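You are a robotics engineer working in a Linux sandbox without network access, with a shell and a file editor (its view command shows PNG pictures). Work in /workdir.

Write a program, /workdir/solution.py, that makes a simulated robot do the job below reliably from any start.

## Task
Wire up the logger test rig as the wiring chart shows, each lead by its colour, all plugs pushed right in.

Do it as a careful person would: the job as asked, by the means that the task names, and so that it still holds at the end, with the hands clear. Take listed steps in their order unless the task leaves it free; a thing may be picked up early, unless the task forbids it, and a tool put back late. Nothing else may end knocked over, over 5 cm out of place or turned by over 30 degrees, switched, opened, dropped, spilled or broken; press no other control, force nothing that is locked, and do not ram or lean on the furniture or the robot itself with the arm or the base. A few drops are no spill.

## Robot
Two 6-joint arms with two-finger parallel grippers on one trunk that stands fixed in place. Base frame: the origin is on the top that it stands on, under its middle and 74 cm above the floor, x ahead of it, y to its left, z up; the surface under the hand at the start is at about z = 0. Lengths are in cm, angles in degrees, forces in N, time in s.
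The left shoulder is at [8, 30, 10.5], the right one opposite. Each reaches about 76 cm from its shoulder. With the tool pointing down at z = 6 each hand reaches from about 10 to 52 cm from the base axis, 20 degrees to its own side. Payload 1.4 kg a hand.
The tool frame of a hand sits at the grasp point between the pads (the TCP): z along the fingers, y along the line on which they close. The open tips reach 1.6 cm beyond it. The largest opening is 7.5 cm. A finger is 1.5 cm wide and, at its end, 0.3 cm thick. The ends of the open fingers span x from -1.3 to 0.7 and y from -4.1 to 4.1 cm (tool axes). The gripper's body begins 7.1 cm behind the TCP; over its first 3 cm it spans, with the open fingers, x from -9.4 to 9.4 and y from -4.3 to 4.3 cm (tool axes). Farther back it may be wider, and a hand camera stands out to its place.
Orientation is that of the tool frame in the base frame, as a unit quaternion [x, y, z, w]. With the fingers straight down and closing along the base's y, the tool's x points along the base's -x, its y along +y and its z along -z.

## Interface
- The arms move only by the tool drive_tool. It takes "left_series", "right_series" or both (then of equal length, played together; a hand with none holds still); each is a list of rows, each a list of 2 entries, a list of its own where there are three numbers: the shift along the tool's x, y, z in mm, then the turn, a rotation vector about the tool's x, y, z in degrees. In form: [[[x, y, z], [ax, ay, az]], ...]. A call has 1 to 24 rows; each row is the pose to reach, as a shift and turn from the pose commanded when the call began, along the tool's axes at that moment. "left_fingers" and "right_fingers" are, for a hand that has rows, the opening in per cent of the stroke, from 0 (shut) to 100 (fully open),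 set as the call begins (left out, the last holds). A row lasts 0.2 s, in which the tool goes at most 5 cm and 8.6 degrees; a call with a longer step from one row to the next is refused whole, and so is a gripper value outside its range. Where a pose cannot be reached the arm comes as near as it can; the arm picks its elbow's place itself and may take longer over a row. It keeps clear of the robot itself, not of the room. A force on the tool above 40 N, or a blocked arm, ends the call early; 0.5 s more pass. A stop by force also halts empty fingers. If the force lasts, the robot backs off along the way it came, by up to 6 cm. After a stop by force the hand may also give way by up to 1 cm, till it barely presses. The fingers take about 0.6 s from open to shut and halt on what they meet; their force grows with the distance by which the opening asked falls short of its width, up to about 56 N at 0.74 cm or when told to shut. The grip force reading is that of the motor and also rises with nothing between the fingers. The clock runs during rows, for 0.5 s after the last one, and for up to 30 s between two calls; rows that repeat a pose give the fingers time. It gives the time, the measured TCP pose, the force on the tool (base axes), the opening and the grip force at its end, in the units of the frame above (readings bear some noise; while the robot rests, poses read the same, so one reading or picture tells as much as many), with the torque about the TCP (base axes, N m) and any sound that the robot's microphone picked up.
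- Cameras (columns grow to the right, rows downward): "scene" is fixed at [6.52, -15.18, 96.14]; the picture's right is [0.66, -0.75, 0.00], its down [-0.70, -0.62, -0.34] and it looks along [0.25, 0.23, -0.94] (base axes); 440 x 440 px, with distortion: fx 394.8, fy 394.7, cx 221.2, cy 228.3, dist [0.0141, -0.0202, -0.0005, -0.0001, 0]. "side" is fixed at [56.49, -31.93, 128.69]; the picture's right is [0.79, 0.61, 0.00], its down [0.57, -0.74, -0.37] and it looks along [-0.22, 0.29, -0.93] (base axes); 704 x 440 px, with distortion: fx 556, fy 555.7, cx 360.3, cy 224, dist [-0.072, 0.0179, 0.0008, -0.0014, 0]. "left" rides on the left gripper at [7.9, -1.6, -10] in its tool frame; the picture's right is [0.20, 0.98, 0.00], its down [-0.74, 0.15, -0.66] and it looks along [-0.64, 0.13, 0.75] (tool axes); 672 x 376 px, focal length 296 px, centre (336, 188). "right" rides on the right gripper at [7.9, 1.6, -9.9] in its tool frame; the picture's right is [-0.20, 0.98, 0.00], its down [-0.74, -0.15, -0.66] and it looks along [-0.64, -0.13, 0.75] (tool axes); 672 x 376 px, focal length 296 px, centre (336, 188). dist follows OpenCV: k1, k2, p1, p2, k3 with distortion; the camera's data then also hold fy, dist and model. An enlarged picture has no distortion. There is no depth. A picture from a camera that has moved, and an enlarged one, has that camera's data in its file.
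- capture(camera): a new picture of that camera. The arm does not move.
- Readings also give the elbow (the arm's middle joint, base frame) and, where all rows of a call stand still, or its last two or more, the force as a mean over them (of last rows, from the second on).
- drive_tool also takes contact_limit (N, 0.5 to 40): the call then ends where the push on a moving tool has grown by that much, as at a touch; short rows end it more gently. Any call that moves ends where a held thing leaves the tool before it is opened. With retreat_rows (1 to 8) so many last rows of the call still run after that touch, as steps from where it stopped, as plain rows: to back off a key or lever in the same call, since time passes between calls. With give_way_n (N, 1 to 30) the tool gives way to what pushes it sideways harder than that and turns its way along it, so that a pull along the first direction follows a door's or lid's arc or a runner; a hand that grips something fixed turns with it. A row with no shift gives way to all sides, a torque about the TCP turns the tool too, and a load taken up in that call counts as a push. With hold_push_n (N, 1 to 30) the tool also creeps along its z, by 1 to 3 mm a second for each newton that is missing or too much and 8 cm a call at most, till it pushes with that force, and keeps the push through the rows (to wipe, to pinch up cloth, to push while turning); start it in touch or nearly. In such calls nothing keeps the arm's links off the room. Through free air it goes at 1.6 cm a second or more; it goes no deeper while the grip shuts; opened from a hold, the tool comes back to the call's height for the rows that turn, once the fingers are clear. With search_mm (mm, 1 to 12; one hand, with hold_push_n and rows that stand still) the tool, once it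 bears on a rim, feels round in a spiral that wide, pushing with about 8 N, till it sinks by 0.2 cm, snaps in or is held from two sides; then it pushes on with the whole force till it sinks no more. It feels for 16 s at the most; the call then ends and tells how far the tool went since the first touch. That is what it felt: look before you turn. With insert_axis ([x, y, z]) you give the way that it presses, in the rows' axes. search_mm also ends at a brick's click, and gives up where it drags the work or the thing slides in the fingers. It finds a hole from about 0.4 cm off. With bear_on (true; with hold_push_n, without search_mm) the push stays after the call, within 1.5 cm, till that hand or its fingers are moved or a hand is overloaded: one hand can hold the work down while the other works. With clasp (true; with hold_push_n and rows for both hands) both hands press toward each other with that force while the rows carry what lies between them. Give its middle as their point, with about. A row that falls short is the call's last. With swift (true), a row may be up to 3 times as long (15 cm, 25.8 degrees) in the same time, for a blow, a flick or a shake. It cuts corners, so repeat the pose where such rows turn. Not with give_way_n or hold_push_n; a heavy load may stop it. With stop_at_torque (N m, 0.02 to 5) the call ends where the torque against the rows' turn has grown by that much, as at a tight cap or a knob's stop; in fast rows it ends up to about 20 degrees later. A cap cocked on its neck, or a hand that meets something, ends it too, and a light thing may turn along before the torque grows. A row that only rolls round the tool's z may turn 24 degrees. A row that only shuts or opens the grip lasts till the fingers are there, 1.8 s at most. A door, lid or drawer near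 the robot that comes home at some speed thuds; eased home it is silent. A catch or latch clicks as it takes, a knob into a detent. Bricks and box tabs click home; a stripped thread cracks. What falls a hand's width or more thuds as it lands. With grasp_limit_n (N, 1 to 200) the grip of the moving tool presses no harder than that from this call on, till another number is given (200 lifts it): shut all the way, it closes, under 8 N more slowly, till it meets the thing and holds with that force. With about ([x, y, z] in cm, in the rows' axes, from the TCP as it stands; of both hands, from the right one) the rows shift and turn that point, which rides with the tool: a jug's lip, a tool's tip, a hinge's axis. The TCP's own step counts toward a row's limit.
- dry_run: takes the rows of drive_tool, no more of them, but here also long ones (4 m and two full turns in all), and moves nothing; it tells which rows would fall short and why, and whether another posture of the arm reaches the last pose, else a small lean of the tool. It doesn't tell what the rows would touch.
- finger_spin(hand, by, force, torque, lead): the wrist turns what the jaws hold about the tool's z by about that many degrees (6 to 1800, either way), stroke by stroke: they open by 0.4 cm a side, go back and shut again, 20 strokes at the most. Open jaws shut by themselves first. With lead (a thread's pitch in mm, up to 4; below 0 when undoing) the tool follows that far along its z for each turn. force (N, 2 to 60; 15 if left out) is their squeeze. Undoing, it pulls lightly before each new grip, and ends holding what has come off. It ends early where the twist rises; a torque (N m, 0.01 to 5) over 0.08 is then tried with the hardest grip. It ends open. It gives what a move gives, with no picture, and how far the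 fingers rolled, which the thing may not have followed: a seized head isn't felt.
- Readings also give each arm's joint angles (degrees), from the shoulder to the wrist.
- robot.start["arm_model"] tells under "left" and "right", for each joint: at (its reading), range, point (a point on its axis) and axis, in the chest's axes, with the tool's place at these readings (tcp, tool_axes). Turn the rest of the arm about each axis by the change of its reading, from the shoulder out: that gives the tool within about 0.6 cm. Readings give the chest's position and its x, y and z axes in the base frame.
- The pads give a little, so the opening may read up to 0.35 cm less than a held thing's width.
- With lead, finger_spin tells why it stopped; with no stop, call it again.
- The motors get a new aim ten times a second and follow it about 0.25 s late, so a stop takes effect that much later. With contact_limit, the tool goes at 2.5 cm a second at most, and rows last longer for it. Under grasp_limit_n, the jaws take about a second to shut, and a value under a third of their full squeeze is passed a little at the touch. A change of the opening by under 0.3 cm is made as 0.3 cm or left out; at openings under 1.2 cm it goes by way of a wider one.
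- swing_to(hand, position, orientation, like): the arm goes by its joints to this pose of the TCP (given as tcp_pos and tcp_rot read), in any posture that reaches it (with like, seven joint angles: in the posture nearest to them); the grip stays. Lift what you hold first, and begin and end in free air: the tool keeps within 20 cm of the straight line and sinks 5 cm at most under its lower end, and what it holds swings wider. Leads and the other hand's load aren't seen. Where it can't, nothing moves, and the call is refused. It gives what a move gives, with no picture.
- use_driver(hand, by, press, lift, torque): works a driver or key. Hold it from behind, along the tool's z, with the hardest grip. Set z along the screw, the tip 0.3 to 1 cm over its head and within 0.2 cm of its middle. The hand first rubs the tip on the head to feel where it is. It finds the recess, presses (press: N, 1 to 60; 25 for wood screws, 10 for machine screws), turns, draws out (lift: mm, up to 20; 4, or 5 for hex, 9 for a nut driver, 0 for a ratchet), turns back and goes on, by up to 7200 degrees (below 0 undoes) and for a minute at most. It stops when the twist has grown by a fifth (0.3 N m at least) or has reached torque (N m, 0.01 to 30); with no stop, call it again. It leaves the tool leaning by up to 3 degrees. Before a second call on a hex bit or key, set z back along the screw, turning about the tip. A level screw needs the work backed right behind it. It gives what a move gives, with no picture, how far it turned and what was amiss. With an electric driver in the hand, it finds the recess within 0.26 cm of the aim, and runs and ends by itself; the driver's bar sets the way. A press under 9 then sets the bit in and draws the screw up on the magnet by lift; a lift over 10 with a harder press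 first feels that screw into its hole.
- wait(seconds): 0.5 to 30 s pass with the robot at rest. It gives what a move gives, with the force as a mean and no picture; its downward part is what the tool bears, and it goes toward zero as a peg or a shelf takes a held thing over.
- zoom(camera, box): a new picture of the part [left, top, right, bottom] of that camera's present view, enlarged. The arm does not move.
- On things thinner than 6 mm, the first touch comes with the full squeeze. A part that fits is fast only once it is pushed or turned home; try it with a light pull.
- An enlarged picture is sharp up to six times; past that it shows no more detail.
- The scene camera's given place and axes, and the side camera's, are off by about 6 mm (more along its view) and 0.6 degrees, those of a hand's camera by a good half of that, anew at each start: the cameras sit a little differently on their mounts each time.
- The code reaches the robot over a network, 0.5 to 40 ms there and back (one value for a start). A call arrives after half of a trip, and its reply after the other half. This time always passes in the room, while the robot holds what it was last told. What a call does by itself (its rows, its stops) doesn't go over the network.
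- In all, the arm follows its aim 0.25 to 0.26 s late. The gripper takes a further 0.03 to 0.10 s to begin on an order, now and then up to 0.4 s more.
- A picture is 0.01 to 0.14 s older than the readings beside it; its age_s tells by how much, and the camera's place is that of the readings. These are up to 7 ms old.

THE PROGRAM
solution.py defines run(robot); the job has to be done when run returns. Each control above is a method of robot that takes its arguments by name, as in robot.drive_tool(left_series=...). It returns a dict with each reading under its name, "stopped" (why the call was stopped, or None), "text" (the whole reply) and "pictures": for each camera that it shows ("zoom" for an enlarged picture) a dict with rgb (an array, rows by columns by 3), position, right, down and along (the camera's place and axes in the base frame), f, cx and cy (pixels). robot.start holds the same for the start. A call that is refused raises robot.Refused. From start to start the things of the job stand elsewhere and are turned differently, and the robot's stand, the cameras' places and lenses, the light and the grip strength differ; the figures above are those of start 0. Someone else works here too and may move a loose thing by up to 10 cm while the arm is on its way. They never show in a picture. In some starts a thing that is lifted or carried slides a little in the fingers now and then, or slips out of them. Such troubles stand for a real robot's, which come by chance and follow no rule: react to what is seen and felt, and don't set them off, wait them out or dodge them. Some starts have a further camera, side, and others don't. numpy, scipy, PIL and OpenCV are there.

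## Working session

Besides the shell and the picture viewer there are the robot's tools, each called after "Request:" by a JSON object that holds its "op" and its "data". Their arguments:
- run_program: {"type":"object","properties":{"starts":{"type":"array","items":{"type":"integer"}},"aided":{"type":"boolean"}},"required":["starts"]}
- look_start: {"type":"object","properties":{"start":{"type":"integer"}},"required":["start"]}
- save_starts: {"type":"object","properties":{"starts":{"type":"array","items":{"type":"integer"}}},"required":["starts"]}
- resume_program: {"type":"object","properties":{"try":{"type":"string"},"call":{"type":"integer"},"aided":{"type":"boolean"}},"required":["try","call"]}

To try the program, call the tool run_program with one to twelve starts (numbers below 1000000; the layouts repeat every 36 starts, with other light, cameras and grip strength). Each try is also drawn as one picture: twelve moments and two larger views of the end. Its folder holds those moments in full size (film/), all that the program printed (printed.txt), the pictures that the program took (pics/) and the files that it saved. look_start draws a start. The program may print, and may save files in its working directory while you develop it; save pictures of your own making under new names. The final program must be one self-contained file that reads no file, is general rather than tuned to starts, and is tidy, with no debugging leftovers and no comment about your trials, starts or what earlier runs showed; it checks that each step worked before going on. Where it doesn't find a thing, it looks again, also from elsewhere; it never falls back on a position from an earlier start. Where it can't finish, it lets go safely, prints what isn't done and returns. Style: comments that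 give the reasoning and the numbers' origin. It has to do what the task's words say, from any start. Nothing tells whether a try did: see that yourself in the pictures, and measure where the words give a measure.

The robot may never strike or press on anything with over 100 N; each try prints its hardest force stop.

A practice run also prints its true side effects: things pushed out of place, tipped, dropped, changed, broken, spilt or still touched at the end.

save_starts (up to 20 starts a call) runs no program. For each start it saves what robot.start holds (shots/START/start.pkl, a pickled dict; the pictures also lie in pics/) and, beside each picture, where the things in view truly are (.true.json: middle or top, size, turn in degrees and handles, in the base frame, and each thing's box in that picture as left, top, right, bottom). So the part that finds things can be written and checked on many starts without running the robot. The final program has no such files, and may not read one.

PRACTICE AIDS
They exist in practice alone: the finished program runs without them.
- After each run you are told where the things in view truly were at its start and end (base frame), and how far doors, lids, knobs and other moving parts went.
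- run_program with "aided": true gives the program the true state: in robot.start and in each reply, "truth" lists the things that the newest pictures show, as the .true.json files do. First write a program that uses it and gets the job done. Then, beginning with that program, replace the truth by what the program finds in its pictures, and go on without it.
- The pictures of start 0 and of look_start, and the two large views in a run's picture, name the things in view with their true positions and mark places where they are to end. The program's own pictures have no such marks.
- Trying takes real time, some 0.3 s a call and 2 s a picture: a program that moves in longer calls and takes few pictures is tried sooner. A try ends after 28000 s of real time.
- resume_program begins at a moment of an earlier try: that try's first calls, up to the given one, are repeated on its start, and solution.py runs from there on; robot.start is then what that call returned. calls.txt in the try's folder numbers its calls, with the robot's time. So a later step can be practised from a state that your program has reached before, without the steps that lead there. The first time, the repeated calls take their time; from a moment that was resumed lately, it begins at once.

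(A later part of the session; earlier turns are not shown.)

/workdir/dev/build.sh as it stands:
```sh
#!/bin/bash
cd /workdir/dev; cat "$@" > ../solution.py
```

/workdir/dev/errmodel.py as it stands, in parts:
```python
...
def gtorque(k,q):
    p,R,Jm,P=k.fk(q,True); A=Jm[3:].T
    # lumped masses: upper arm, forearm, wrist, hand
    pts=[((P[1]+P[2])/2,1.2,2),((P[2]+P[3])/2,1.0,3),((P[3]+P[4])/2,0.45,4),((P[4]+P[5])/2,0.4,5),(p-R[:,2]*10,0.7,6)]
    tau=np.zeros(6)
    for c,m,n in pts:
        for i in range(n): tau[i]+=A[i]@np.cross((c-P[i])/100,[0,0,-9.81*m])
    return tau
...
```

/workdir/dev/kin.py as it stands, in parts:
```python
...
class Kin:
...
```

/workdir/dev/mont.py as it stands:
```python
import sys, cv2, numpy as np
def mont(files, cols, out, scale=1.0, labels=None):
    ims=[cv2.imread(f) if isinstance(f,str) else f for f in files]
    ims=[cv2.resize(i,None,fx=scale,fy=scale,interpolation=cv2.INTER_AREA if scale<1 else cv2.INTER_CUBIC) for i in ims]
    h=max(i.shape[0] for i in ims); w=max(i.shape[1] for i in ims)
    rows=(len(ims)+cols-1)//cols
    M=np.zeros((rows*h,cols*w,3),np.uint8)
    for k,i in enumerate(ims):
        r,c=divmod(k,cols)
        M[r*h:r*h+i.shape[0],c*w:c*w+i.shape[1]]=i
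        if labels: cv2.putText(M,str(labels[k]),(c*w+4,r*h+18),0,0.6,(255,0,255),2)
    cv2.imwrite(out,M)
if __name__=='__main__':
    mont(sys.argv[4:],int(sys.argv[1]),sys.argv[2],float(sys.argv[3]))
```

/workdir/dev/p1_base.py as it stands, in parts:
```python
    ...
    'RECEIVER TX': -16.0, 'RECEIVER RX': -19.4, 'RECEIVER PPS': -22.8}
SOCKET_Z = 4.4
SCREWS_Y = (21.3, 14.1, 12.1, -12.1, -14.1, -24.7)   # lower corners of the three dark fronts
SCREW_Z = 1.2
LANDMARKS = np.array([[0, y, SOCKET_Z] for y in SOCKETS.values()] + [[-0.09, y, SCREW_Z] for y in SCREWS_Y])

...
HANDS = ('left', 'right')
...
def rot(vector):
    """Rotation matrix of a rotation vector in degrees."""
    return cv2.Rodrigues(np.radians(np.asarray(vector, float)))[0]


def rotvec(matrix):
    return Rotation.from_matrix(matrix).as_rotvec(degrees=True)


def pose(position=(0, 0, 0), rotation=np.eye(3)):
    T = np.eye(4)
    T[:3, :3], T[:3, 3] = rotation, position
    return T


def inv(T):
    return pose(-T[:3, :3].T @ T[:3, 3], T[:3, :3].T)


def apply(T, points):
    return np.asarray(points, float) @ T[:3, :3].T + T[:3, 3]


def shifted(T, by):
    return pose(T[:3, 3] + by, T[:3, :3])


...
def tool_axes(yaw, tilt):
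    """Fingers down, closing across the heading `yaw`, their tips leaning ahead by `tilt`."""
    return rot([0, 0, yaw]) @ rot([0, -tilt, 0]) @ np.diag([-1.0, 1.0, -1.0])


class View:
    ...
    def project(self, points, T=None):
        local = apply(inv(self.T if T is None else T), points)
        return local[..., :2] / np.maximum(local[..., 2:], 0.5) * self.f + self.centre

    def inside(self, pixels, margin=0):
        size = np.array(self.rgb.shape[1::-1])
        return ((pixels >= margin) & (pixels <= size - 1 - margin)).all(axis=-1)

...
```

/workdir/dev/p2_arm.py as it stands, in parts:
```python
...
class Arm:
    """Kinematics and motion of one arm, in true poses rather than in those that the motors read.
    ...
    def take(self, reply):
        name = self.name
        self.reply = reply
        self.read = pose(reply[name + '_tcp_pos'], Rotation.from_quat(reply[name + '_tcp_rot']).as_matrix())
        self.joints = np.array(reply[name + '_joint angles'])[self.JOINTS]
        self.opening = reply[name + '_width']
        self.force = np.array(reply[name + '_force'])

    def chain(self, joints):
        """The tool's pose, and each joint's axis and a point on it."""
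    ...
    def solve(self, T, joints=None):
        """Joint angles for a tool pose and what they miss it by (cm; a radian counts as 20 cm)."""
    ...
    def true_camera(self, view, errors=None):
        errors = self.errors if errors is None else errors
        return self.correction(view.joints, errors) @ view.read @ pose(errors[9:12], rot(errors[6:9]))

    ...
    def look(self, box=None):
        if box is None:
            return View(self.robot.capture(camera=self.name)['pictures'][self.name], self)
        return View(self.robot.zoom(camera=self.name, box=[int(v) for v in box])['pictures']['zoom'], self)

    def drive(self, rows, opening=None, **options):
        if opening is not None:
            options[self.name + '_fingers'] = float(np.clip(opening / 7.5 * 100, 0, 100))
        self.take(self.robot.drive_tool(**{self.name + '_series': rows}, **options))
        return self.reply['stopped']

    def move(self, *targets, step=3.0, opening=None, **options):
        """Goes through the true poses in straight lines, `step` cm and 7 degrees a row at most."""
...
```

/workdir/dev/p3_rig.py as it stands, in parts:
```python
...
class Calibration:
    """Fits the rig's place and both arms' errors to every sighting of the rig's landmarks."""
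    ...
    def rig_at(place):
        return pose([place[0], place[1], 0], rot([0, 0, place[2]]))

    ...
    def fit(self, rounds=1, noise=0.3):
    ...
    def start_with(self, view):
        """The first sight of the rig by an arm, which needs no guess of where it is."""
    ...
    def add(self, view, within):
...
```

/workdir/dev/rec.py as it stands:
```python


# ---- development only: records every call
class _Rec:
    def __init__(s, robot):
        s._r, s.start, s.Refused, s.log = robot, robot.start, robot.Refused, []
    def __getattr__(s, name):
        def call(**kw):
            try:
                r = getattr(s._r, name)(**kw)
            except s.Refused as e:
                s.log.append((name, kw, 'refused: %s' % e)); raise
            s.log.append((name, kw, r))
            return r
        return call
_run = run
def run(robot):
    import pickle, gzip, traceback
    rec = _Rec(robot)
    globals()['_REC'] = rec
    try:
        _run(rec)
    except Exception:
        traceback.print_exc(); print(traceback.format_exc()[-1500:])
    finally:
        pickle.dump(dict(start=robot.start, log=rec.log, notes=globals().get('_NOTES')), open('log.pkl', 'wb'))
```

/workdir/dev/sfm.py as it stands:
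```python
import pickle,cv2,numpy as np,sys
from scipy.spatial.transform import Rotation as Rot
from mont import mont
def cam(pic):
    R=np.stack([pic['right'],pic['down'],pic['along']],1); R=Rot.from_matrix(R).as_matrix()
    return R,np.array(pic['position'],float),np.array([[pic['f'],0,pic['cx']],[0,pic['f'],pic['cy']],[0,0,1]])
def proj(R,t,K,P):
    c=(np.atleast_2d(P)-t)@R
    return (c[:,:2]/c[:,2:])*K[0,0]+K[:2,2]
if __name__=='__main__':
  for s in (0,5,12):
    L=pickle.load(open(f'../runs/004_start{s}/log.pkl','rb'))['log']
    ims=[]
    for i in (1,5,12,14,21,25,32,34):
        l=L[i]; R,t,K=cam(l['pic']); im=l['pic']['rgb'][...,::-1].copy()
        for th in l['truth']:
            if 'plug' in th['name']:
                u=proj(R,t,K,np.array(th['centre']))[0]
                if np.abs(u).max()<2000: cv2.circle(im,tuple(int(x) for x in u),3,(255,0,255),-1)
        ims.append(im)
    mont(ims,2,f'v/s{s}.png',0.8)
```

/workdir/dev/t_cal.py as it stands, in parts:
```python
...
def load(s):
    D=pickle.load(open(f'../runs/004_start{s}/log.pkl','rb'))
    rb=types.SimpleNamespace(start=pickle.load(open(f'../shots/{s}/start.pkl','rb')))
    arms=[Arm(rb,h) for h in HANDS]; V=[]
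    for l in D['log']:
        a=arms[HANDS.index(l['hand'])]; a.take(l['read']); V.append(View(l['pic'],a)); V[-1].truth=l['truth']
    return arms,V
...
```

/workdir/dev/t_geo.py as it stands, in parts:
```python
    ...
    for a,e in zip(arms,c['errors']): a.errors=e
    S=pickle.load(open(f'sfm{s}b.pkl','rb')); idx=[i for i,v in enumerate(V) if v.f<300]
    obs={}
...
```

View /workdir/dev/v/a.png

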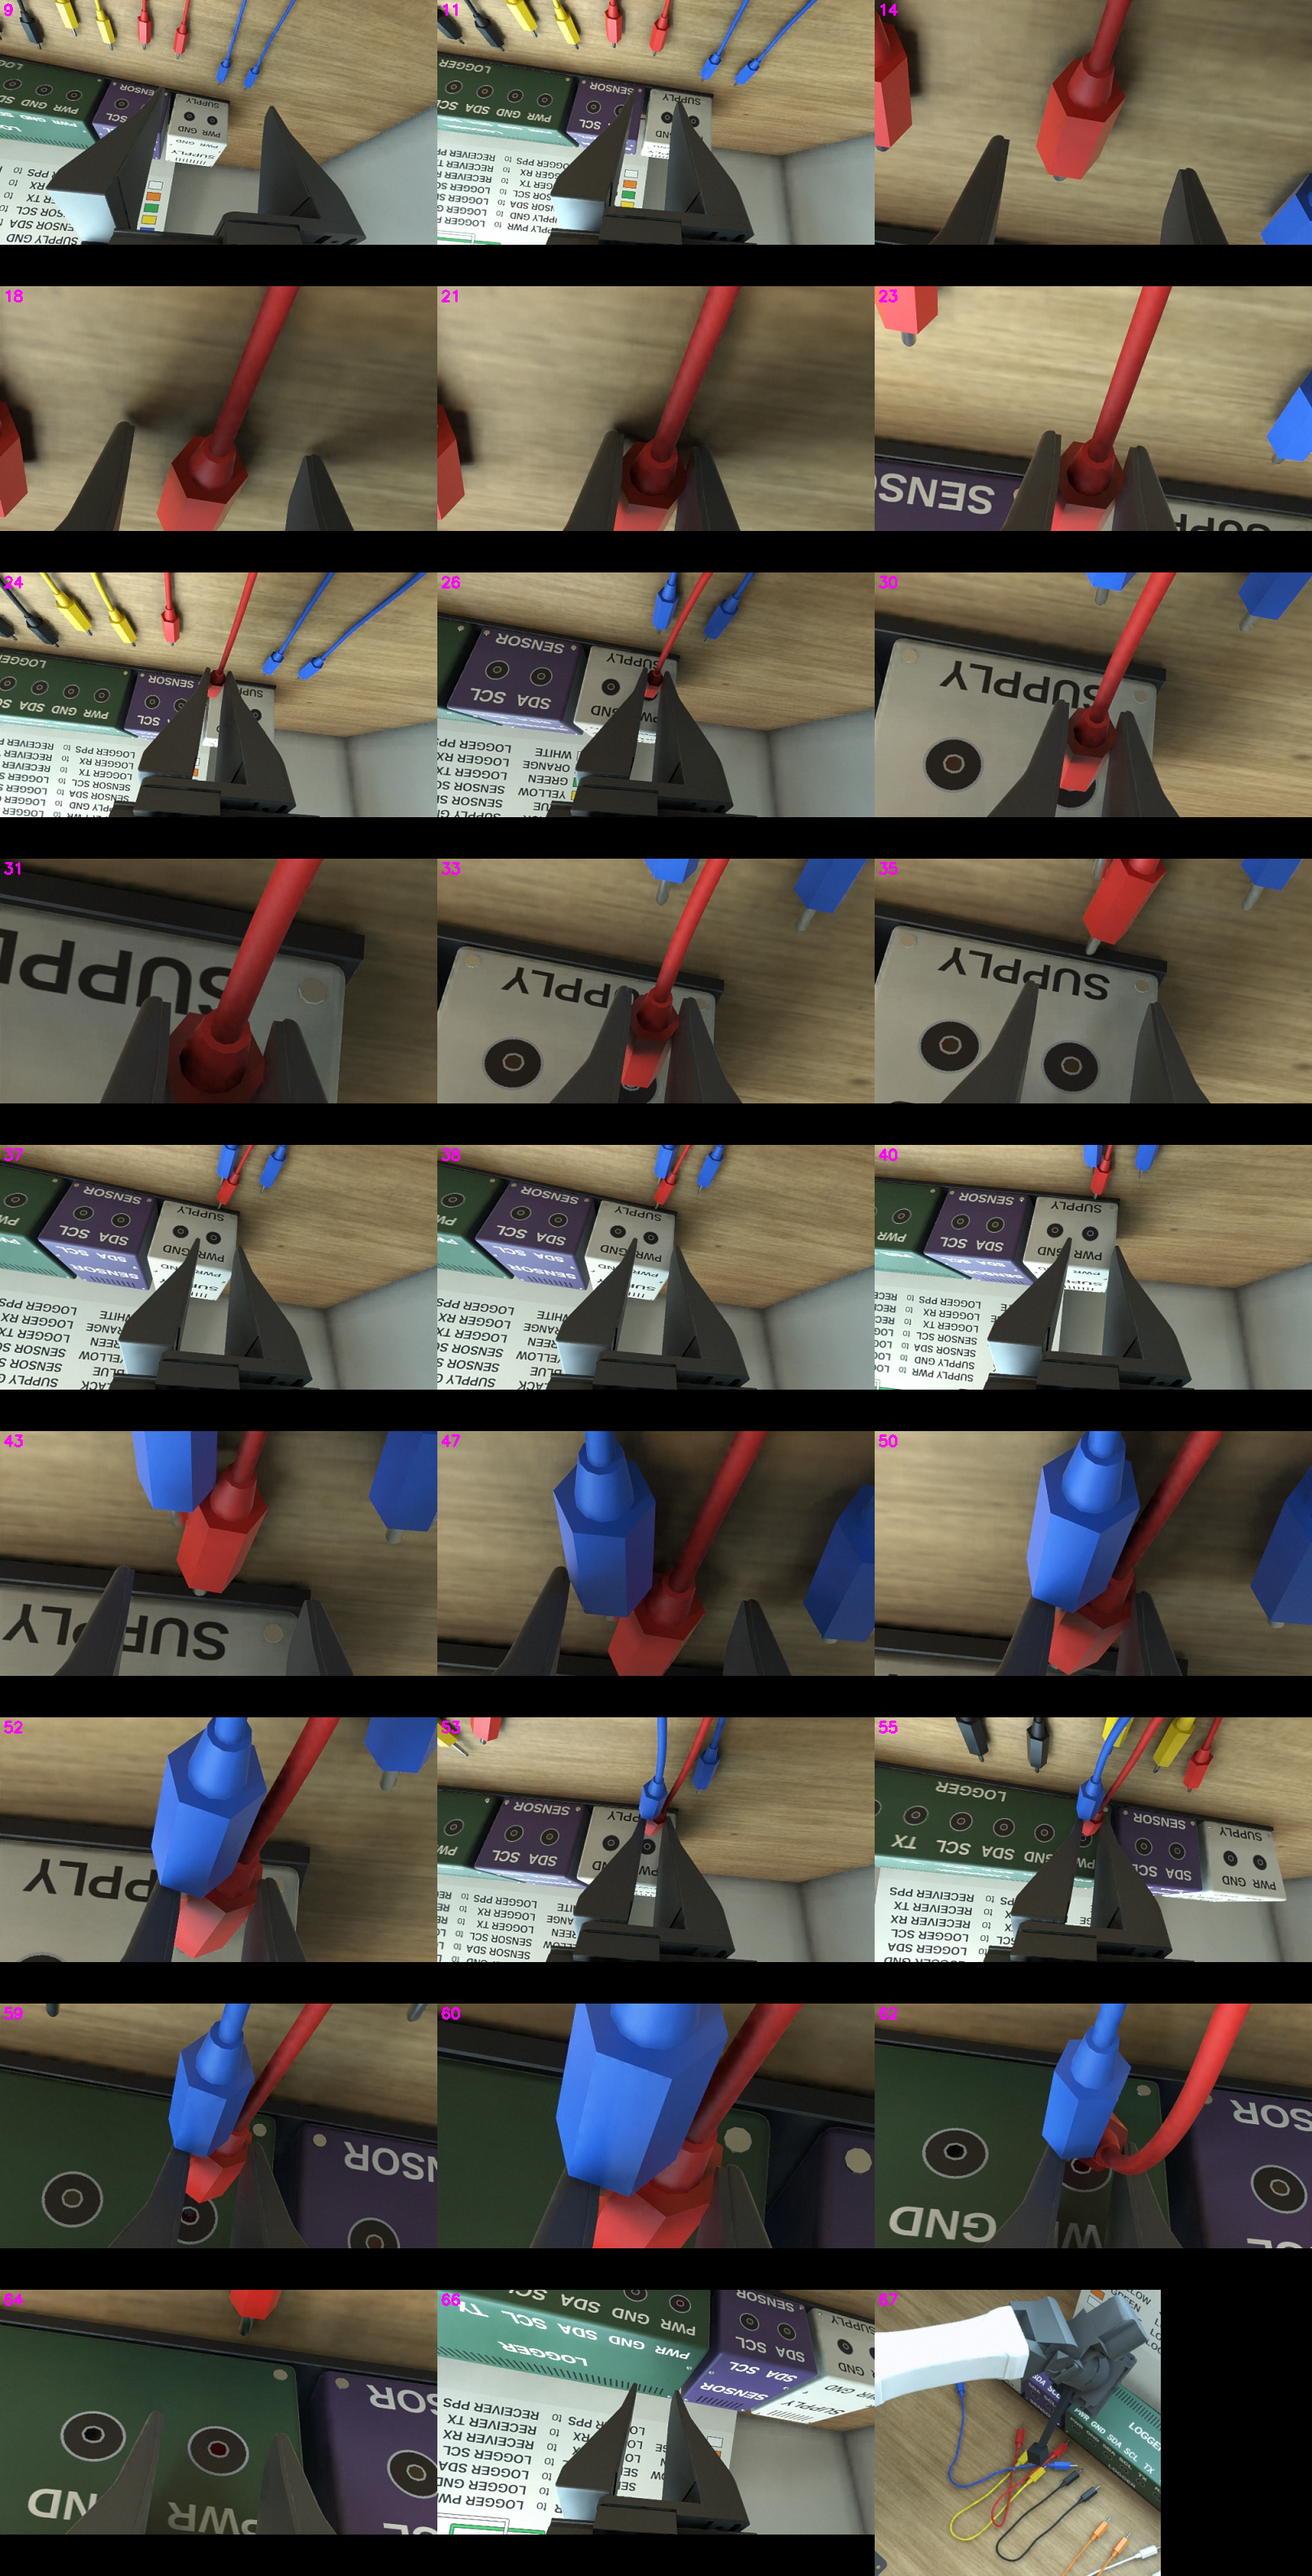

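```bash
cd /workdir/dev; sed -i 's/^SOCKET_Z = 4.4/SOCKET_Z = 4.6/; s/^SCREW_Z = 1.2/SCREW_Z = 1.4/' p1_base.py
cat > t_dims.py <<'E'
from t_cal import *
from scipy.optimize import minimize
# two-view free fit of plug dims with SfM poses
def model(d):
    Lb,r,Lc,rc0,rc1,Lp,rp=d   # origin: body front centre, x forward
    a=np.radians(np.arange(6)*60); H=np.c_[np.zeros(6),r*np.cos(a),r*np.sin(a)]
    c=np.radians(np.arange(24)*15); circ=lambda x,r:np.c_[np.full(24,x),r*np.cos(c),r*np.sin(c)]
    return [np.vstack([H,H-[Lb,0,0]]),np.vstack([circ(-Lb,rc0),circ(-Lb-Lc,rc1)]),np.vstack([circ(0,rp),circ(Lp-rp,rp),circ(Lp-rp*0.3,rp*0.7),[[Lp,0,0]]])]
def draw(v,T,d,im,sc=1):
    for k,P in enumerate(model(d)):
        u=(v.project(apply(T,P))+0.5)*sc-0.5
        if k==0:
            for i in range(6):
                for a,b in((i,(i+1)%6),(6+i,6+(i+1)%6),(i,i+6)): cv2.line(im,tuple((u[a]*16).astype(int).tolist()),tuple((u[b]*16).astype(int).tolist()),(255,255,255),1,cv2.LINE_AA,4)
        else: cv2.polylines(im,[(cv2.convexHull(u.astype(np.float32))*16).astype(np.int32)],True,(255,0,255),1,cv2.LINE_AA,4)
if __name__=='__main__':
  ims=[]
  for s in (0,12):
    arms,V=load(s); c=pickle.load(open(f'cal{s}.pkl','rb'))
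    C=Calibration(arms); C.place=c['place']
    for a,e in zip(arms,c['errors']): a.errors=e
    C.sightings=[(V[i],f) for i,f in c['sight']]; C.fit(4); print(C.place,arms[0].errors,arms[1].errors)
    c=dict(place=C.place,errors=[a.errors for a in arms],sight=c['sight']); pickle.dump(c,open(f'cal{s}.pkl','wb'))
    for i in (4,16,18,5):
        v=V[i]; v.T=v.arm.true_camera(v); im=v.rgb[...,::-1].copy()
        for th in v.truth:
            if 'plug' in th['name']:
                R=rot([0,0,th['yaw']+90]); T=pose(np.array(th['centre'])+R@[1.1,0,0],R)
                if v.inside(v.project(T[:3,3])): draw(v,T,[2.6,.693,.95,.42,.28,1.35,.19],im)
        ims.append(im)
  mont(ims,2,'v/a.png')
E
python3 t_dims.py; python3 - <<'E'
import pickle
D=pickle.load(open('../runs/005_start0/log.pkl','rb'))
for i in (30,31): print(D['log'][i][0],D['log'][i][1],D['log'][i][2]['text'])
print(D['log'][28][2]['text'][:300]); print(D['log'][60][2]['text'][-600:])
E
```

```text
[44.91  0.63 -3.15] [ 1.55  0.1  -0.24 -2.99 -0.79 -0.05  0.44  0.09  0.1  -0.06  0.57 -0.18  0.05  0.06] [-1.24  0.05 -0.09  1.34  2.08  3.4   0.17 -0.05 -0.24  0.44  0.11 -0.95  0.04  0.07]
[43.56 13.02  1.17] [ 0.02 -0.07  0.3   0.78  3.16  1.45  0.04 -0.04 -0.02 -0.12  0.52 -0.15  0.03  0.07] [ 0.78  0.02 -0.07 -0.56 -0.37  2.11  0.29  0.08 -0.11  0.37  0.39 -0.75  0.02  0.07]
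zoom {'camera': 'left', 'box': [280, 110, 392, 173]} 5.97 times; it has an f, cx and cy of its own
drive_tool {'left_series': [[[0, 0, 0], [0, 0, 0]], [[0, 0, 0], [0, 0, 0]], [[0, 0, 0], [0, 0, 0]], [[0, 0, 0], [0, 0, 0]]], 'hold_push_n': 20, 'search_mm': 5, 'insert_axis': [-0.8716871636778655, -0.0014033051718443915, 0.4900607303323051]} time_s: 32.1
left_tcp_pos: [41.38, 30.56, 5.51]
left_tcp_rot: [0.008, 0.988, -0.006, 0.151]
left_force: [0.4, 0.0, 1.7]
left_mean force: [-9.85, 0.12, 5.01]
left_ft_torque: [0.04, -0.03, -0.02]
left_width: 1.22
left_gripper_force: 56.3
left_joint angles: [-1.2, 13.2, 0.0, 105.5, 44.0, 88.9, -2.0]
left_elbow: [14.0, 30.22, 36.2]
right_tcp_pos: [39.79, -29.57, 12.05]
right_tcp_rot: [-0.002, 1.0, 0.004, -0.013]
right_force: [-1.5, 0.6, -0.9]
right_mean force: [-0.11, 0.0, -0.01]
right_ft_torque: [0.01, -0.02, -0.02]
right_width: 7.51
right_gripper_force: 0.0
right_joint angles: [0.5, 26.2, 0.0, 73.6, 81.7, 89.6, 0.2]
right_elbow: [19.6, -29.89, 34.2]
left joints allow a turn about the tool's z of: [120.0, -120.0]
the left tool went since the first touch: [0.16, 0.01, 0.17]
chest position: [-0.01, 0.0, 10.51]
chest axes: [[1.0, 0.0, 0.0], [0.0, 1.0, 0.0], [0.0, 0.0, 1.0]]
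stopped in row 4 (left hand): it sank and bears again, or is held from two sides; the commanded pose is now the measured one
time_s: 22.4
left_tcp_pos: [41.21, 30.64, 5.11]
left_tcp_rot: [0.01, 0.973, 0.001, 0.232]
left_force: [-2.8, 0.6, 0.7]
left_ft_torque: [0.01, 0.02, -0.02]
left_width: 1.22
left_gripper_force: 55.9
left_joint angles: [-1.0, 5.4, 0.0, 117.4, 30.4, 89.4, -2.0]
left_elbow: [10.48, 30.1, 36.81]
right_tcp
3, 61.3, 99.2, 22.6]
left_elbow: [19.82, 23.1, 33.2]
right_tcp_pos: [39.81, -29.62, 12.06]
right_tcp_rot: [-0.002, 1.0, 0.004, -0.013]
right_force: [0.0, 0.9, 0.2]
right_mean force: [-0.14, -0.03, 0.0]
right_ft_torque: [-0.04, -0.01, 0.0]
right_width: 7.51
right_gripper_force: 0.1
right_joint angles: [0.4, 26.2, 0.0, 73.5, 81.7, 89.6, 0.2]
right_elbow: [19.6, -29.89, 34.2]
left joints allow a turn about the tool's z of: [140.0, -90.0]
the left tool went since the first touch: [2.11, -0.28, 1.77]
chest position: [-0.01, 0.0, 10.51]
chest axes: [[1.0, 0.0, 0.0], [0.0, 1.0, 0.0], [0.0, 0.0, 1.0]]
```

View /workdir/dev/v/a.png

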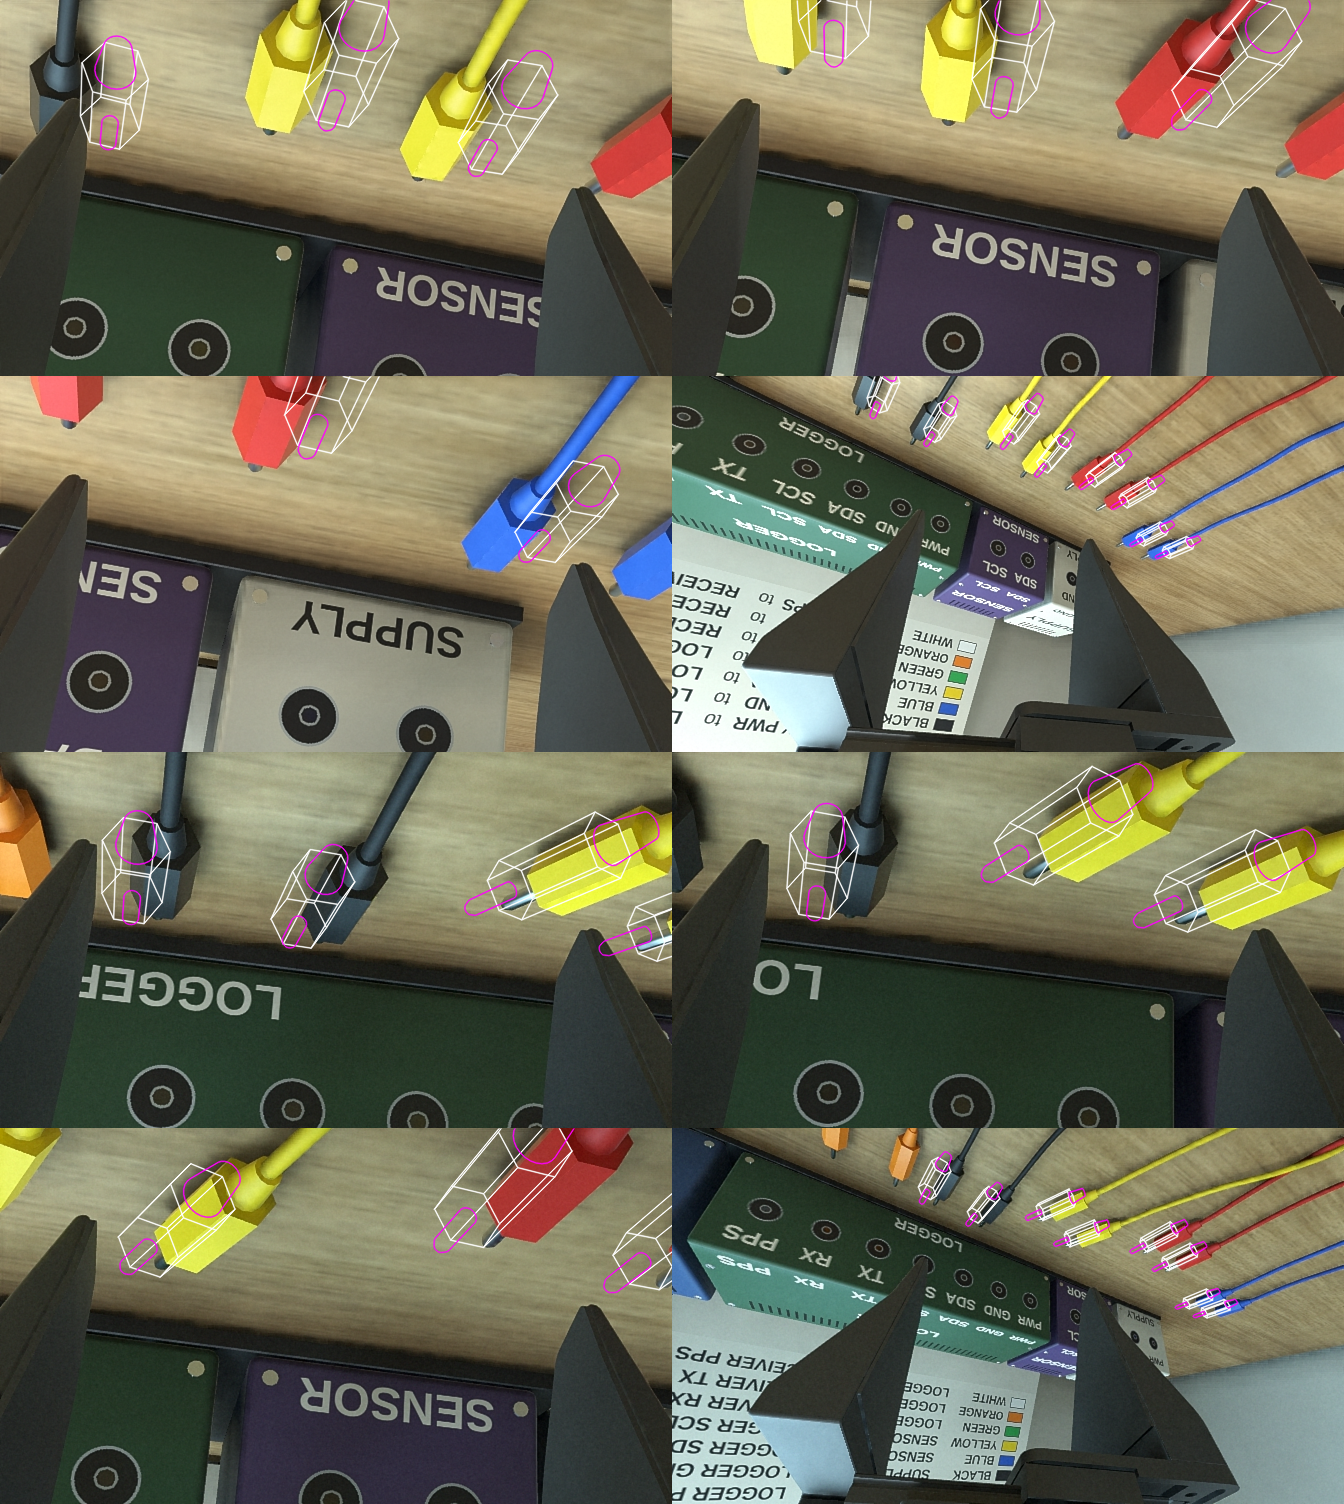

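```bash
cd /workdir/dev; cat > t_dims2.py <<'E'
from t_dims import *
from scipy.optimize import least_squares
def edges(d,T,cam,roll=0):
    Lb,r,Lc,rc0,rc1,Lp,rp=d
    c=apply(inv(T),cam); a=np.radians(np.arange(7)*60+roll); H=np.c_[np.zeros(7),r*np.cos(a),r*np.sin(a)]; B=H-[Lb,0,0]
    n=(H[:-1]+H[1:])/2; vis=((c-n)*n).sum(1)>0; S=[]
    for i in range(6):
        if vis[i] or vis[i-1]: S.append((H[i],B[i],10))
        if vis[i] or c[0]>0: S.append((H[i],H[i+1],4))
        if vis[i]: S.append((B[i],B[i+1],4))
    ph=np.arctan2(c[2],c[1])
    for sg in(1,-1):
        e=np.array([0,np.cos(ph+sg*np.pi/2),np.sin(ph+sg*np.pi/2)])
        S.append((e*rc0*.5+e*rc1*.5-[Lb+Lc/2,0,0],e*rc1-[Lb+Lc,0,0],4))
        S.append((e*rc0-[Lb,0,0],e*rc0*.5+e*rc1*.5-[Lb+Lc/2,0,0],2))
        S.append((e*rp+[Lp-0.55,0,0],e*rp+[Lp-rp,0,0],2))
    P=np.concatenate([a+(b-a)*((np.arange(k)+.5)/k)[:,None] for a,b,k in S]); D=np.concatenate([np.tile((b-a)/np.linalg.norm(b-a),(k,1)) for a,b,k in S])
    # tip
    w=np.cross(c-[Lp,0,0],[1,0,0]); w/=np.linalg.norm(w); u=np.cross(w,c-[Lp,0,0]); u/=np.linalg.norm(u); u*=np.sign(u[0])
    P=np.vstack([P,[[Lp-rp,0,0]+u*rp]*2]); D=np.vstack([D,w,w])
    # cone end arc
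    t=ph+np.radians([-50,-25,0,25,50]); P=np.vstack([P,np.c_[np.full(5,-Lb-Lc),rc1*np.cos(t),rc1*np.sin(t)]]); D=np.vstack([D,np.c_[np.zeros(5),-np.sin(t),np.cos(t)]])
    return P,D
def grads(v,s):
    im=cv2.GaussianBlur(v.rgb.astype(np.float32),(0,0),s); return np.dstack([cv2.Sobel(im,-1,1,0)/8*s,cv2.Sobel(im,-1,0,1)/8*s])
def score(v,G,T,P,D):
    u=v.project(apply(T,P)); t=v.project(apply(T,P+.01*D))-u; t/=np.linalg.norm(t,axis=1,keepdims=True)
    g=np.stack([ndimage.map_coordinates(G[...,k],u.T[::-1],order=1) for k in range(6)],1)
    gn=np.linalg.norm(g[:,:3]*t[:,1:]-g[:,3:]*t[:,:1],axis=1); return np.sqrt(gn+1).mean()
if __name__=='__main__':
  d0=np.array([2.6,.693,.95,.42,.28,1.35,.19]); out={}
  for s,sh in ((0,[0,-1.2,0]),(5,[0,-1.5,0]),(12,[0,0.5,0])):
    arms,V=load(s); c=pickle.load(open(f'cal{s}.pkl','rb')); S=pickle.load(open(f'sfm{s}b.pkl','rb')); idx=[i for i,v in enumerate(V) if v.f<300]
    for i,v in enumerate(V):
        k=idx.index(i if i in idx else i-1); v.T=pose(S['t'][k],S['R'][k])
    # SfM frame -> rig frame by the landmarks
    obs=[(V[i],j,p) for i,f in c['sight'] for j,p in f]
    mk=lambda x:pose(x[:3],rot(x[3:6]))
    r=least_squares(lambda x:np.concatenate([v.project(apply(mk(x),LANDMARKS[j]*x[6]))-p for v,j,p in obs]),np.r_[c['place'][:2],-.8,0,0,c['place'][2],1],loss='cauchy',f_scale=.2)
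    print(r.x,np.median(np.abs(r.fun)))
    for v in V:
        T=inv(mk(r.x))@v.T; T[:3,3]/=r.x[6]; v.T=T
    W=Calibration.rig_at(c['place']); res=[]
    G={}
    for th in V[0].truth:
        if 'plug' not in th['name'] or 'black' in th['name']: continue
        R=rot([0,0,th['yaw']+90]); T0=inv(W)@pose(np.array(th['centre'])+R@[1.1,0,0]+sh,R)
        vs=[i for i,v in enumerate(V) if v.inside(v.project(T0[:3,3]),15*v.f/296).all() and v.project(T0[:3,3])[1]<(125 if v.f<300 else 190)]
        vs=sorted(vs,key=lambda i:np.linalg.norm(V[i].T[:3,3]-T0[:3,3])/V[i].f)[:6]
        if len(vs)<3: continue
        f=lambda x:T0@pose(x[:3],rot([0,0,x[3]*10]))
        x=np.zeros(4)
        for b in (.25,.1,.03):
            Gs=[grads(V[i],max(.7,b*V[i].f/18)) for i in vs]; E=[edges(d0,f(x),V[i].T[:3,3]) for i in vs]
            if b==.25:
                cand=[np.array([a,bb,0,0]) for a in np.arange(-1.2,1.3,.3) for bb in np.arange(-1,1.1,.25)]
                x=max(cand,key=lambda x:sum(score(V[i],g,f(x),*e) for i,g,e in zip(vs,Gs,E)))
            x=minimize(lambda x:-sum(score(V[i],g,f(x),*e) for i,g,e in zip(vs,Gs,E)),x,method='Nelder-Mead',options=dict(initial_simplex=np.vstack([x,x+b*np.eye(4)]),xatol=.003,fatol=1e-3)).x
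        if V[vs[0]].f>300:
            z=np.r_[x,d0]; z=minimize(lambda z:-sum(score(V[i],g,f(z[:4]),*edges(z[4:],f(z[:4]),V[i].T[:3,3])) for i,g in zip(vs[:4],Gs)),z,method='Powell',bounds=[(a-b,a+b) for a,b in zip(z,[.2,.2,.1,.2,.3,.05,.3,.08,.08,.3,.05])],options=dict(xtol=.005,ftol=1e-4,maxfev=900)).x
            print(th['name'],f(z[:4])[:3,3],z[4:])
        res.append((f(x)[:3,3],np.array(th['centre'])+R@[1.1,0,0]))
    A=np.array([a for a,b in res]);B=np.array([b for a,b in res])
    r=least_squares(lambda x:(apply(Calibration.rig_at(x),A)-B)[:,:2].ravel(),c['place'],loss='soft_l1',f_scale=.05); print('true place',r.x,'cal',c['place'],r.fun,'z',A[:,2])
    out[s]=dict(place=r.x,T=[Calibration.rig_at(r.x)@v.T for v in V])
  pickle.dump(out,open('trueposes.pkl','wb'))
E
time python3 t_dims2.py
```

```text
[44.9   0.58 -0.84 -0.11 -0.07 -3.17  1.  ] 0.07457529037173316
red patch plug [-7.95 18.4   0.76] [2.55 0.69 0.88 0.4  0.28 1.38 0.16]
blue patch plug [-4.68 28.42  0.7 ] [2.55 0.69 0.87 0.39 0.27 1.3  0.21]
yellow patch plug [-6.8  14.4   0.75] [2.53 0.69 0.9  0.4  0.29 1.37 0.14]
yellow patch plug [-7.64 10.77  0.77] [2.54 0.69 0.89 0.4  0.29 1.28 0.18]
green patch plug [ -5.99 -22.52   0.72] [2.54 0.69 0.91 0.38 0.29 1.37 0.14]
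green patch plug [ -6.95 -26.41   0.73] [2.56 0.7  0.89 0.4  0.29 1.38 0.14]
true place [44.72  1.89 -1.39] cal [44.91  0.63 -3.15] [-0.   -0.02 -0.01 -0.01 -0.01  0.01 -0.01  0.02  0.03 -0.    0.02 -0.02 -0.04 -0.01  0.02  0.03] z [0.74 0.75 0.7  0.7  0.76 0.77 0.72 0.73]
[ 46.16 -10.49  -0.92  -0.02   0.04  -2.71   1.  ] 0.08992727637622977
red patch plug [-5.59 23.08  0.74] [2.51 0.69 0.88 0.42 0.28 1.6  0.24]
red patch plug [-6.27 19.15  0.74] [2.55 0.69 0.91 0.4  0.29 1.37 0.15]
blue patch plug [-9.07 33.5   0.81] [2.56 0.69 0.88 0.36 0.29 1.3  0.17]
blue patch plug [-9.67 29.55  0.83] [2.54 0.69 0.88 0.4  0.28 1.33 0.17]
yellow patch plug [-4.1  13.05  0.7 ] [2.56 0.69 0.86 0.39 0.27 1.4  0.14]
yellow patch plug [-4.65  9.09  0.72] [2.56 0.69 0.86 0.39 0.28 1.24 0.15]
true place [46.74 -9.09 -0.44] cal [ 46.14 -10.56  -2.89] [ 0.03  0.03 -0.02  0.01  0.01 -0.05 -0.02  0.02 -0.01 -0.04  0.01  0.01] z [0.75 0.75 0.79 0.81 0.71 0.72]
[43.71 12.77 -0.81  0.01 -0.06  0.82  1.  ] 0.06995288426270463
red patch plug [-8.97 17.56  0.79] [2.56 0.69 0.89 0.42 0.27 1.34 0.16]
yellow patch plug [-5.7  11.49  0.73] [2.57 0.7  0.85 0.4  0.26 1.37 0.16]
yellow patch plug [-6.89  7.58  0.76] [2.57 0.7  0.89 0.4  0.28 1.35 0.17]
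green patch plug [ -9.23 -19.95   0.79] [2.52 0.68 0.91 0.41 0.28 1.33 0.15]
true place [44.05 12.22  0.42] cal [43.56 13.02  1.17] [ 0.    0.06 -0.02  0.03  0.09  0.17 -0.02 -0.03 -0.07 -0.02  0.01 -0.04  0.02 -0.05] z [0.75 0.77 0.58 0.73 0.75 0.79 0.79]
real	0m29.421s
user	0m29.041s
sys	0m0.384s
```

```bash
cd /workdir/dev; sed -i 's/\[\[-0.09, y, SCREW_Z\]/[[-0.025, y, SCREW_Z]/' p1_base.py; python3 t_dims2.py | grep -A1 true; cat > errmodel2.py <<'E'
from t_cal import *
from scipy.optimize import least_squares
from errmodel_g import gtorque
from kin import Kin
TP=pickle.load(open('trueposes.pkl','rb'))
for s in (0,5,12):
  arms,V=load(s); S=pickle.load(open(f'sfm{s}.pkl','rb')); idx=[i for i,v in enumerate(V) if v.f<300]
  for a in arms:
    k=Kin(a.robot.start,a.name)
    I=[i for n,i in enumerate(idx) if V[i].arm is a and S['n'][n]>35]
    G={i:gtorque(k,V[i].joints) for i in I}
    sg={i:np.sign(V[i].joints-(V[i-1].joints if V[i-1].f<300 else V[i-2].joints)) if i not in(0,20) else np.sign(V[i].joints-a.zero) for i in I}
    for mode in ('sag play','sag play base','sag play len','sag play gain'):
        def res(x,full=False):
            out=[]
            for i in I:
                v=V[i]; dq=x[:6].copy()+x[12:18]*G[i]+x[18:24]*sg[i]*(np.abs(G[i])<0.15)
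                if 'gain' in mode: dq+=x[30:36]*(v.joints-a.zero)/100
                read,axes,pts=a.chain(v.joints); T=a.chain(v.joints+dq)[0]@inv(read)@v.read@pose(x[9:12],rot(x[6:9]))
                if 'base' in mode: T=pose(pts[0])@pose(x[24:27],rot(np.r_[x[27:29],0]))@pose(-pts[0])@T
                if 'len' in mode: T=shifted(T,x[24]*(pts[2]-pts[1])/26+x[25]*(pts[3]-pts[2])/25)
                Tt=TP[s]['T'][i]; out.append(np.r_[rotvec(Tt[:3,:3]@T[:3,:3].T),Tt[:3,3]-T[:3,3]])
            out=np.array(out)
            if full: return out
            return np.r_[(out/[.05,.05,.05,.03,.03,.03]).ravel(),x*np.r_[np.ones(6)/2,np.ones(3)/0.35,np.ones(3)/0.3,np.ones(6)/.2,np.ones(6)/.2,np.ones(6)/.5,np.ones(6)/1]]
        r=least_squares(res,np.zeros(36),loss='soft_l1'); o=res(r.x,True)
        print(s,a.name,mode,'cost %.0f'%r.cost,np.sqrt((o**2).mean(0)),r.x[24:29] if 'gain' not in mode else r.x[30:])
        if mode=='sag play': print('     dq',r.x[:6],'cam',r.x[6:12],'sag',r.x[12:18],'play',r.x[18:24])
E
sed -n '1,15p' errmodel.py > errmodel_g.py; python3 errmodel2.py
```

```text
true place [44.65  1.89 -1.4 ] cal [44.91  0.63 -3.15] [ 0.   -0.02 -0.02 -0.01 -0.01  0.02 -0.    0.03  0.02 -0.01  0.02 -0.03 -0.04 -0.    0.02  0.03] z [0.56 0.56 0.58 0.57 0.59 0.58 0.57 0.55]
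[ 46.06 -10.49  -0.92   0.01   1.23  -2.71   1.  ] 0.09104097771478337
--
true place [46.66 -9.1  -0.49] cal [ 46.14 -10.56  -2.89] [ 0.02  0.04 -0.01  0.01  0.01 -0.05 -0.02  0.02 -0.01 -0.05  0.01  0.  ] z [0.59 0.58 0.59 0.58 0.59 0.59]
[43.61 12.76 -0.81  0.    1.11  0.82  1.  ] 0.06918952260571132
--
true place [43.98 12.21  0.39] cal [43.56 13.02  1.17] [ 0.01  0.07 -0.01  0.02  0.04  0.1  -0.02 -0.03 -0.06 -0.01  0.   -0.05  0.02 -0.05] z [0.54 0.57 0.52 0.59 0.58 0.58 0.57]Traceback (most recent call last):
  File "/workdir/dev/errmodel2.py", line 3, in <module>
    from errmodel_g import gtorque
  File "/workdir/dev/errmodel_g.py", line 15
    for s in (0,5,12):
                      ^
IndentationError: expected an indented block after 'for' statement on line 15
```

```bash
cd /workdir/dev; sed -n '1,14p' errmodel.py > errmodel_g.py; python3 errmodel2.py
```

```text
0 left sag play cost 138 [0.16 0.08 0.02 0.06 0.21 0.09] [0. 0. 0. 0. 0.]
     dq [ 0.54 -1.61  1.34 -2.79 -0.38  0.4 ] cam [-0.22  0.09 -0.02  0.29 -0.39 -0.6 ] sag [-0.    0.14 -0.14  0.82 -0.14  0.01] play [-0.16  0.    0.    0.   -0.04 -0.04]
0 left sag play base cost 14 [0.02 0.02 0.03 0.01 0.02 0.02] [-1.11  0.03  0.19  0.08 -0.96]
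0 left sag play len cost 113 [0.19 0.05 0.02 0.05 0.19 0.05] [ 0.37 -0.31  0.    0.    0.  ]
0 left sag play gain cost 130 [0.15 0.07 0.05 0.06 0.22 0.07] [ 0.45  0.3  -0.58 -0.57  1.63  0.12]
0 right sag play cost 76 [0.14 0.06 0.03 0.04 0.08 0.06] [0. 0. 0. 0. 0.]
     dq [ 0.24  0.43 -0.57  1.51  2.08  2.98] cam [-0.58  0.03 -0.04  0.54 -0.4  -0.51] sag [-0.    0.03 -0.01  0.23 -0.07  0.  ] play [-0.17 -0.   -0.    0.   -0.04 -0.01]
0 right sag play base cost 17 [0.02 0.04 0.02 0.01 0.01 0.02] [ 0.69  0.07 -0.36  0.02 -0.97]
0 right sag play len cost 66 [0.11 0.06 0.04 0.04 0.07 0.05] [-0.19  0.23  0.    0.    0.  ]
0 right sag play gain cost 72 [0.12 0.05 0.05 0.04 0.07 0.07] [-0.29  0.09 -0.23  0.02  0.91 -0.29]
5 left sag play cost 154 [0.15 0.1  0.08 0.06 0.2  0.08] [0. 0. 0. 0. 0.]
     dq [ 0.75 -1.78  1.58 -2.38  0.28 -1.78] cam [-0.41 -0.07  0.06 -0.11 -0.47 -0.46] sag [ 0.    0.15 -0.18  0.81 -0.06  0.01] play [-0.18 -0.    0.   -0.   -0.1  -0.06]
5 left sag play base cost 27 [0.06 0.06 0.04 0.01 0.02 0.02] [-1.07 -0.1   0.15  0.09 -1.02]
5 left sag play len cost 126 [0.17 0.08 0.07 0.04 0.18 0.05] [ 0.47 -0.27  0.    0.    0.  ]
5 left sag play gain cost 149 [0.14 0.11 0.09 0.06 0.18 0.09] [ 0.45  0.46  0.24 -0.15  0.57  0.49]
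5 right sag play cost 90 [0.1  0.03 0.04 0.06 0.15 0.12] [0. 0. 0. 0. 0.]
     dq [ 0.04  0.39 -0.48  2.23  0.11  1.95] cam [-0.7   0.14  0.26 -0.09  0.27  1.26] sag [-0.    0.05  0.08  0.26 -0.01 -0.  ] play [-0.13 -0.    0.    0.    0.   -0.  ]
5 right sag play base cost 16 [0.03 0.03 0.03 0.01 0.01 0.03] [ 1.18 -0.32 -0.2  -0.21 -0.94]
5 right sag play len cost 83 [0.09 0.04 0.05 0.05 0.13 0.08] [-0.34  0.18  0.    0.    0.  ]
5 right sag play gain cost 89 [0.1  0.03 0.04 0.06 0.14 0.12] [-0.22  0.09 -0.14  0.02 -0.17 -0.09]
12 left sag play cost 106 [0.2  0.07 0.03 0.07 0.07 0.05] [0. 0. 0. 0. 0.]
     dq [ 0.8   0.18 -0.08  0.96  3.39  1.43] cam [-0.74 -0.17 -0.1  -0.31 -0.07  0.26] sag [-0.    0.04 -0.02  0.22 -0.16  0.01] play [-0.18  0.   -0.   -0.   -0.09 -0.01]
12 left sag play base cost 15 [0.02 0.03 0.02 0.01 0.02 0.02] [ 0.49 -0.27 -0.11 -0.15 -1.29]
12 left sag play len cost 104 [0.19 0.08 0.03 0.07 0.07 0.05] [-0.1   0.11  0.    0.    0.  ]
12 left sag play gain cost 98 [0.19 0.06 0.08 0.05 0.06 0.05] [-0.53  0.01 -0.18 -0.2   1.77 -0.6 ]
12 right sag play cost 28 [0.03 0.03 0.03 0.05 0.03 0.03] [0. 0. 0. 0. 0.]
     dq [ 0.05 -0.77  0.96 -0.68 -0.21  1.9 ] cam [-0.1   0.01 -0.    0.12 -0.04 -0.7 ] sag [-0.    0.06 -0.09  0.37  0.   -0.01] play [-0.16  0.    0.    0.   -0.05 -0.02]
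12 right sag play base cost 15 [0.02 0.03 0.03 0.01 0.01 0.02] [-0.07 -0.25  0.01 -0.09 -0.32]
12 right sag play len cost 27 [0.03 0.03 0.03 0.05 0.03 0.02] [-0.02 -0.06  0.    0.    0.  ]
12 right sag play gain cost 22 [0.03 0.04 0.02 0.03 0.02 0.02] [ 0.39  0.41 -0.32 -0.25 -0.09  0.26]
```

```bash
cd /workdir/dev
cat > x2.py <<'E'


np.set_printoptions(precision=2,suppress=True,linewidth=170)
_NOTES=[]
def run(robot):
    arms=[Arm(robot,h) for h in HANDS]; C=Calibration(arms); L=arms[0]
    L.move(pose([34,26,14],tool_axes(0,20)),pose([30,6,20],tool_axes(0,25))); C.start_with(L.look())
    for p,yaw,t in (([33,10,8],-20,30),([33,20,7],10,30)):
        L.move(pose(p,tool_axes(yaw,t))); C.add(L.look(),1.5)
    rng=np.random.default_rng(1)
    for y in (12,-5):
        T=pose(apply(C.rig,[-8,y,7]),tool_axes(0,30)); L.move(T,opening=0)
        q=Rotation.from_matrix(T[:3,:3]).as_quat()
        L.take(robot.swing_to(hand='left',position=T[:3,3].tolist(),orientation=q.tolist())); aim=T
        def go(A,n=2,hold=2,tag=''):
            nonlocal aim
            D=inv(aim)@A; rv=rotvec(D[:3,:3])
            rows=[[(10*D[:3,3]*min(k,n)/n).tolist(),(rv*min(k,n)/n).tolist()] for k in range(1,n+1+hold)]
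            st=L.drive(rows); aim=A
            _NOTES.append(dict(tag=tag,aim=A,read=L.read,joints=L.joints,reply=L.reply,stopped=st))
            if st: print(st)
        for k in range(24):
            s=[1,0.3,0.1][k%3]
            go(pose((T if s==1 else aim)[:3,3]+rng.normal(0,s,3),rot(rng.normal(0,s,3))@(T if s==1 else aim)[:3,:3]),tag='rand')
        T=pose(apply(C.rig,[-4,y if y<0 else 8.5,4.5]),tool_axes(0,30)); go(T,4,tag='go')
        for k in range(10): go(shifted(aim,[0.2,0,0]),1,tag='creep')
        T=aim
        q0=L.solve(T,L.joints)[0]; _,axes,pts=L.chain(q0); tau=np.cross(axes,T[:3,3]-pts)[:,0]/100
        K=np.array([80,80,80,10,10,10])
        for F in (3,6,9,12,15,18,12,6,0):
            go(L.chain(q0+np.degrees(tau*F/K))[0],3,3,tag='push%d'%F); print(F,L.read[:3,3],rotvec(L.read[:3,:3]@T[:3,:3].T),L.reply.get('left_mean force'))
        go(shifted(T,[-5,0,3]),3,tag='go')
E
./build.sh p1_base.py p2_arm.py p3_rig.py x2.py rec.py
```

```text
(no output)
```

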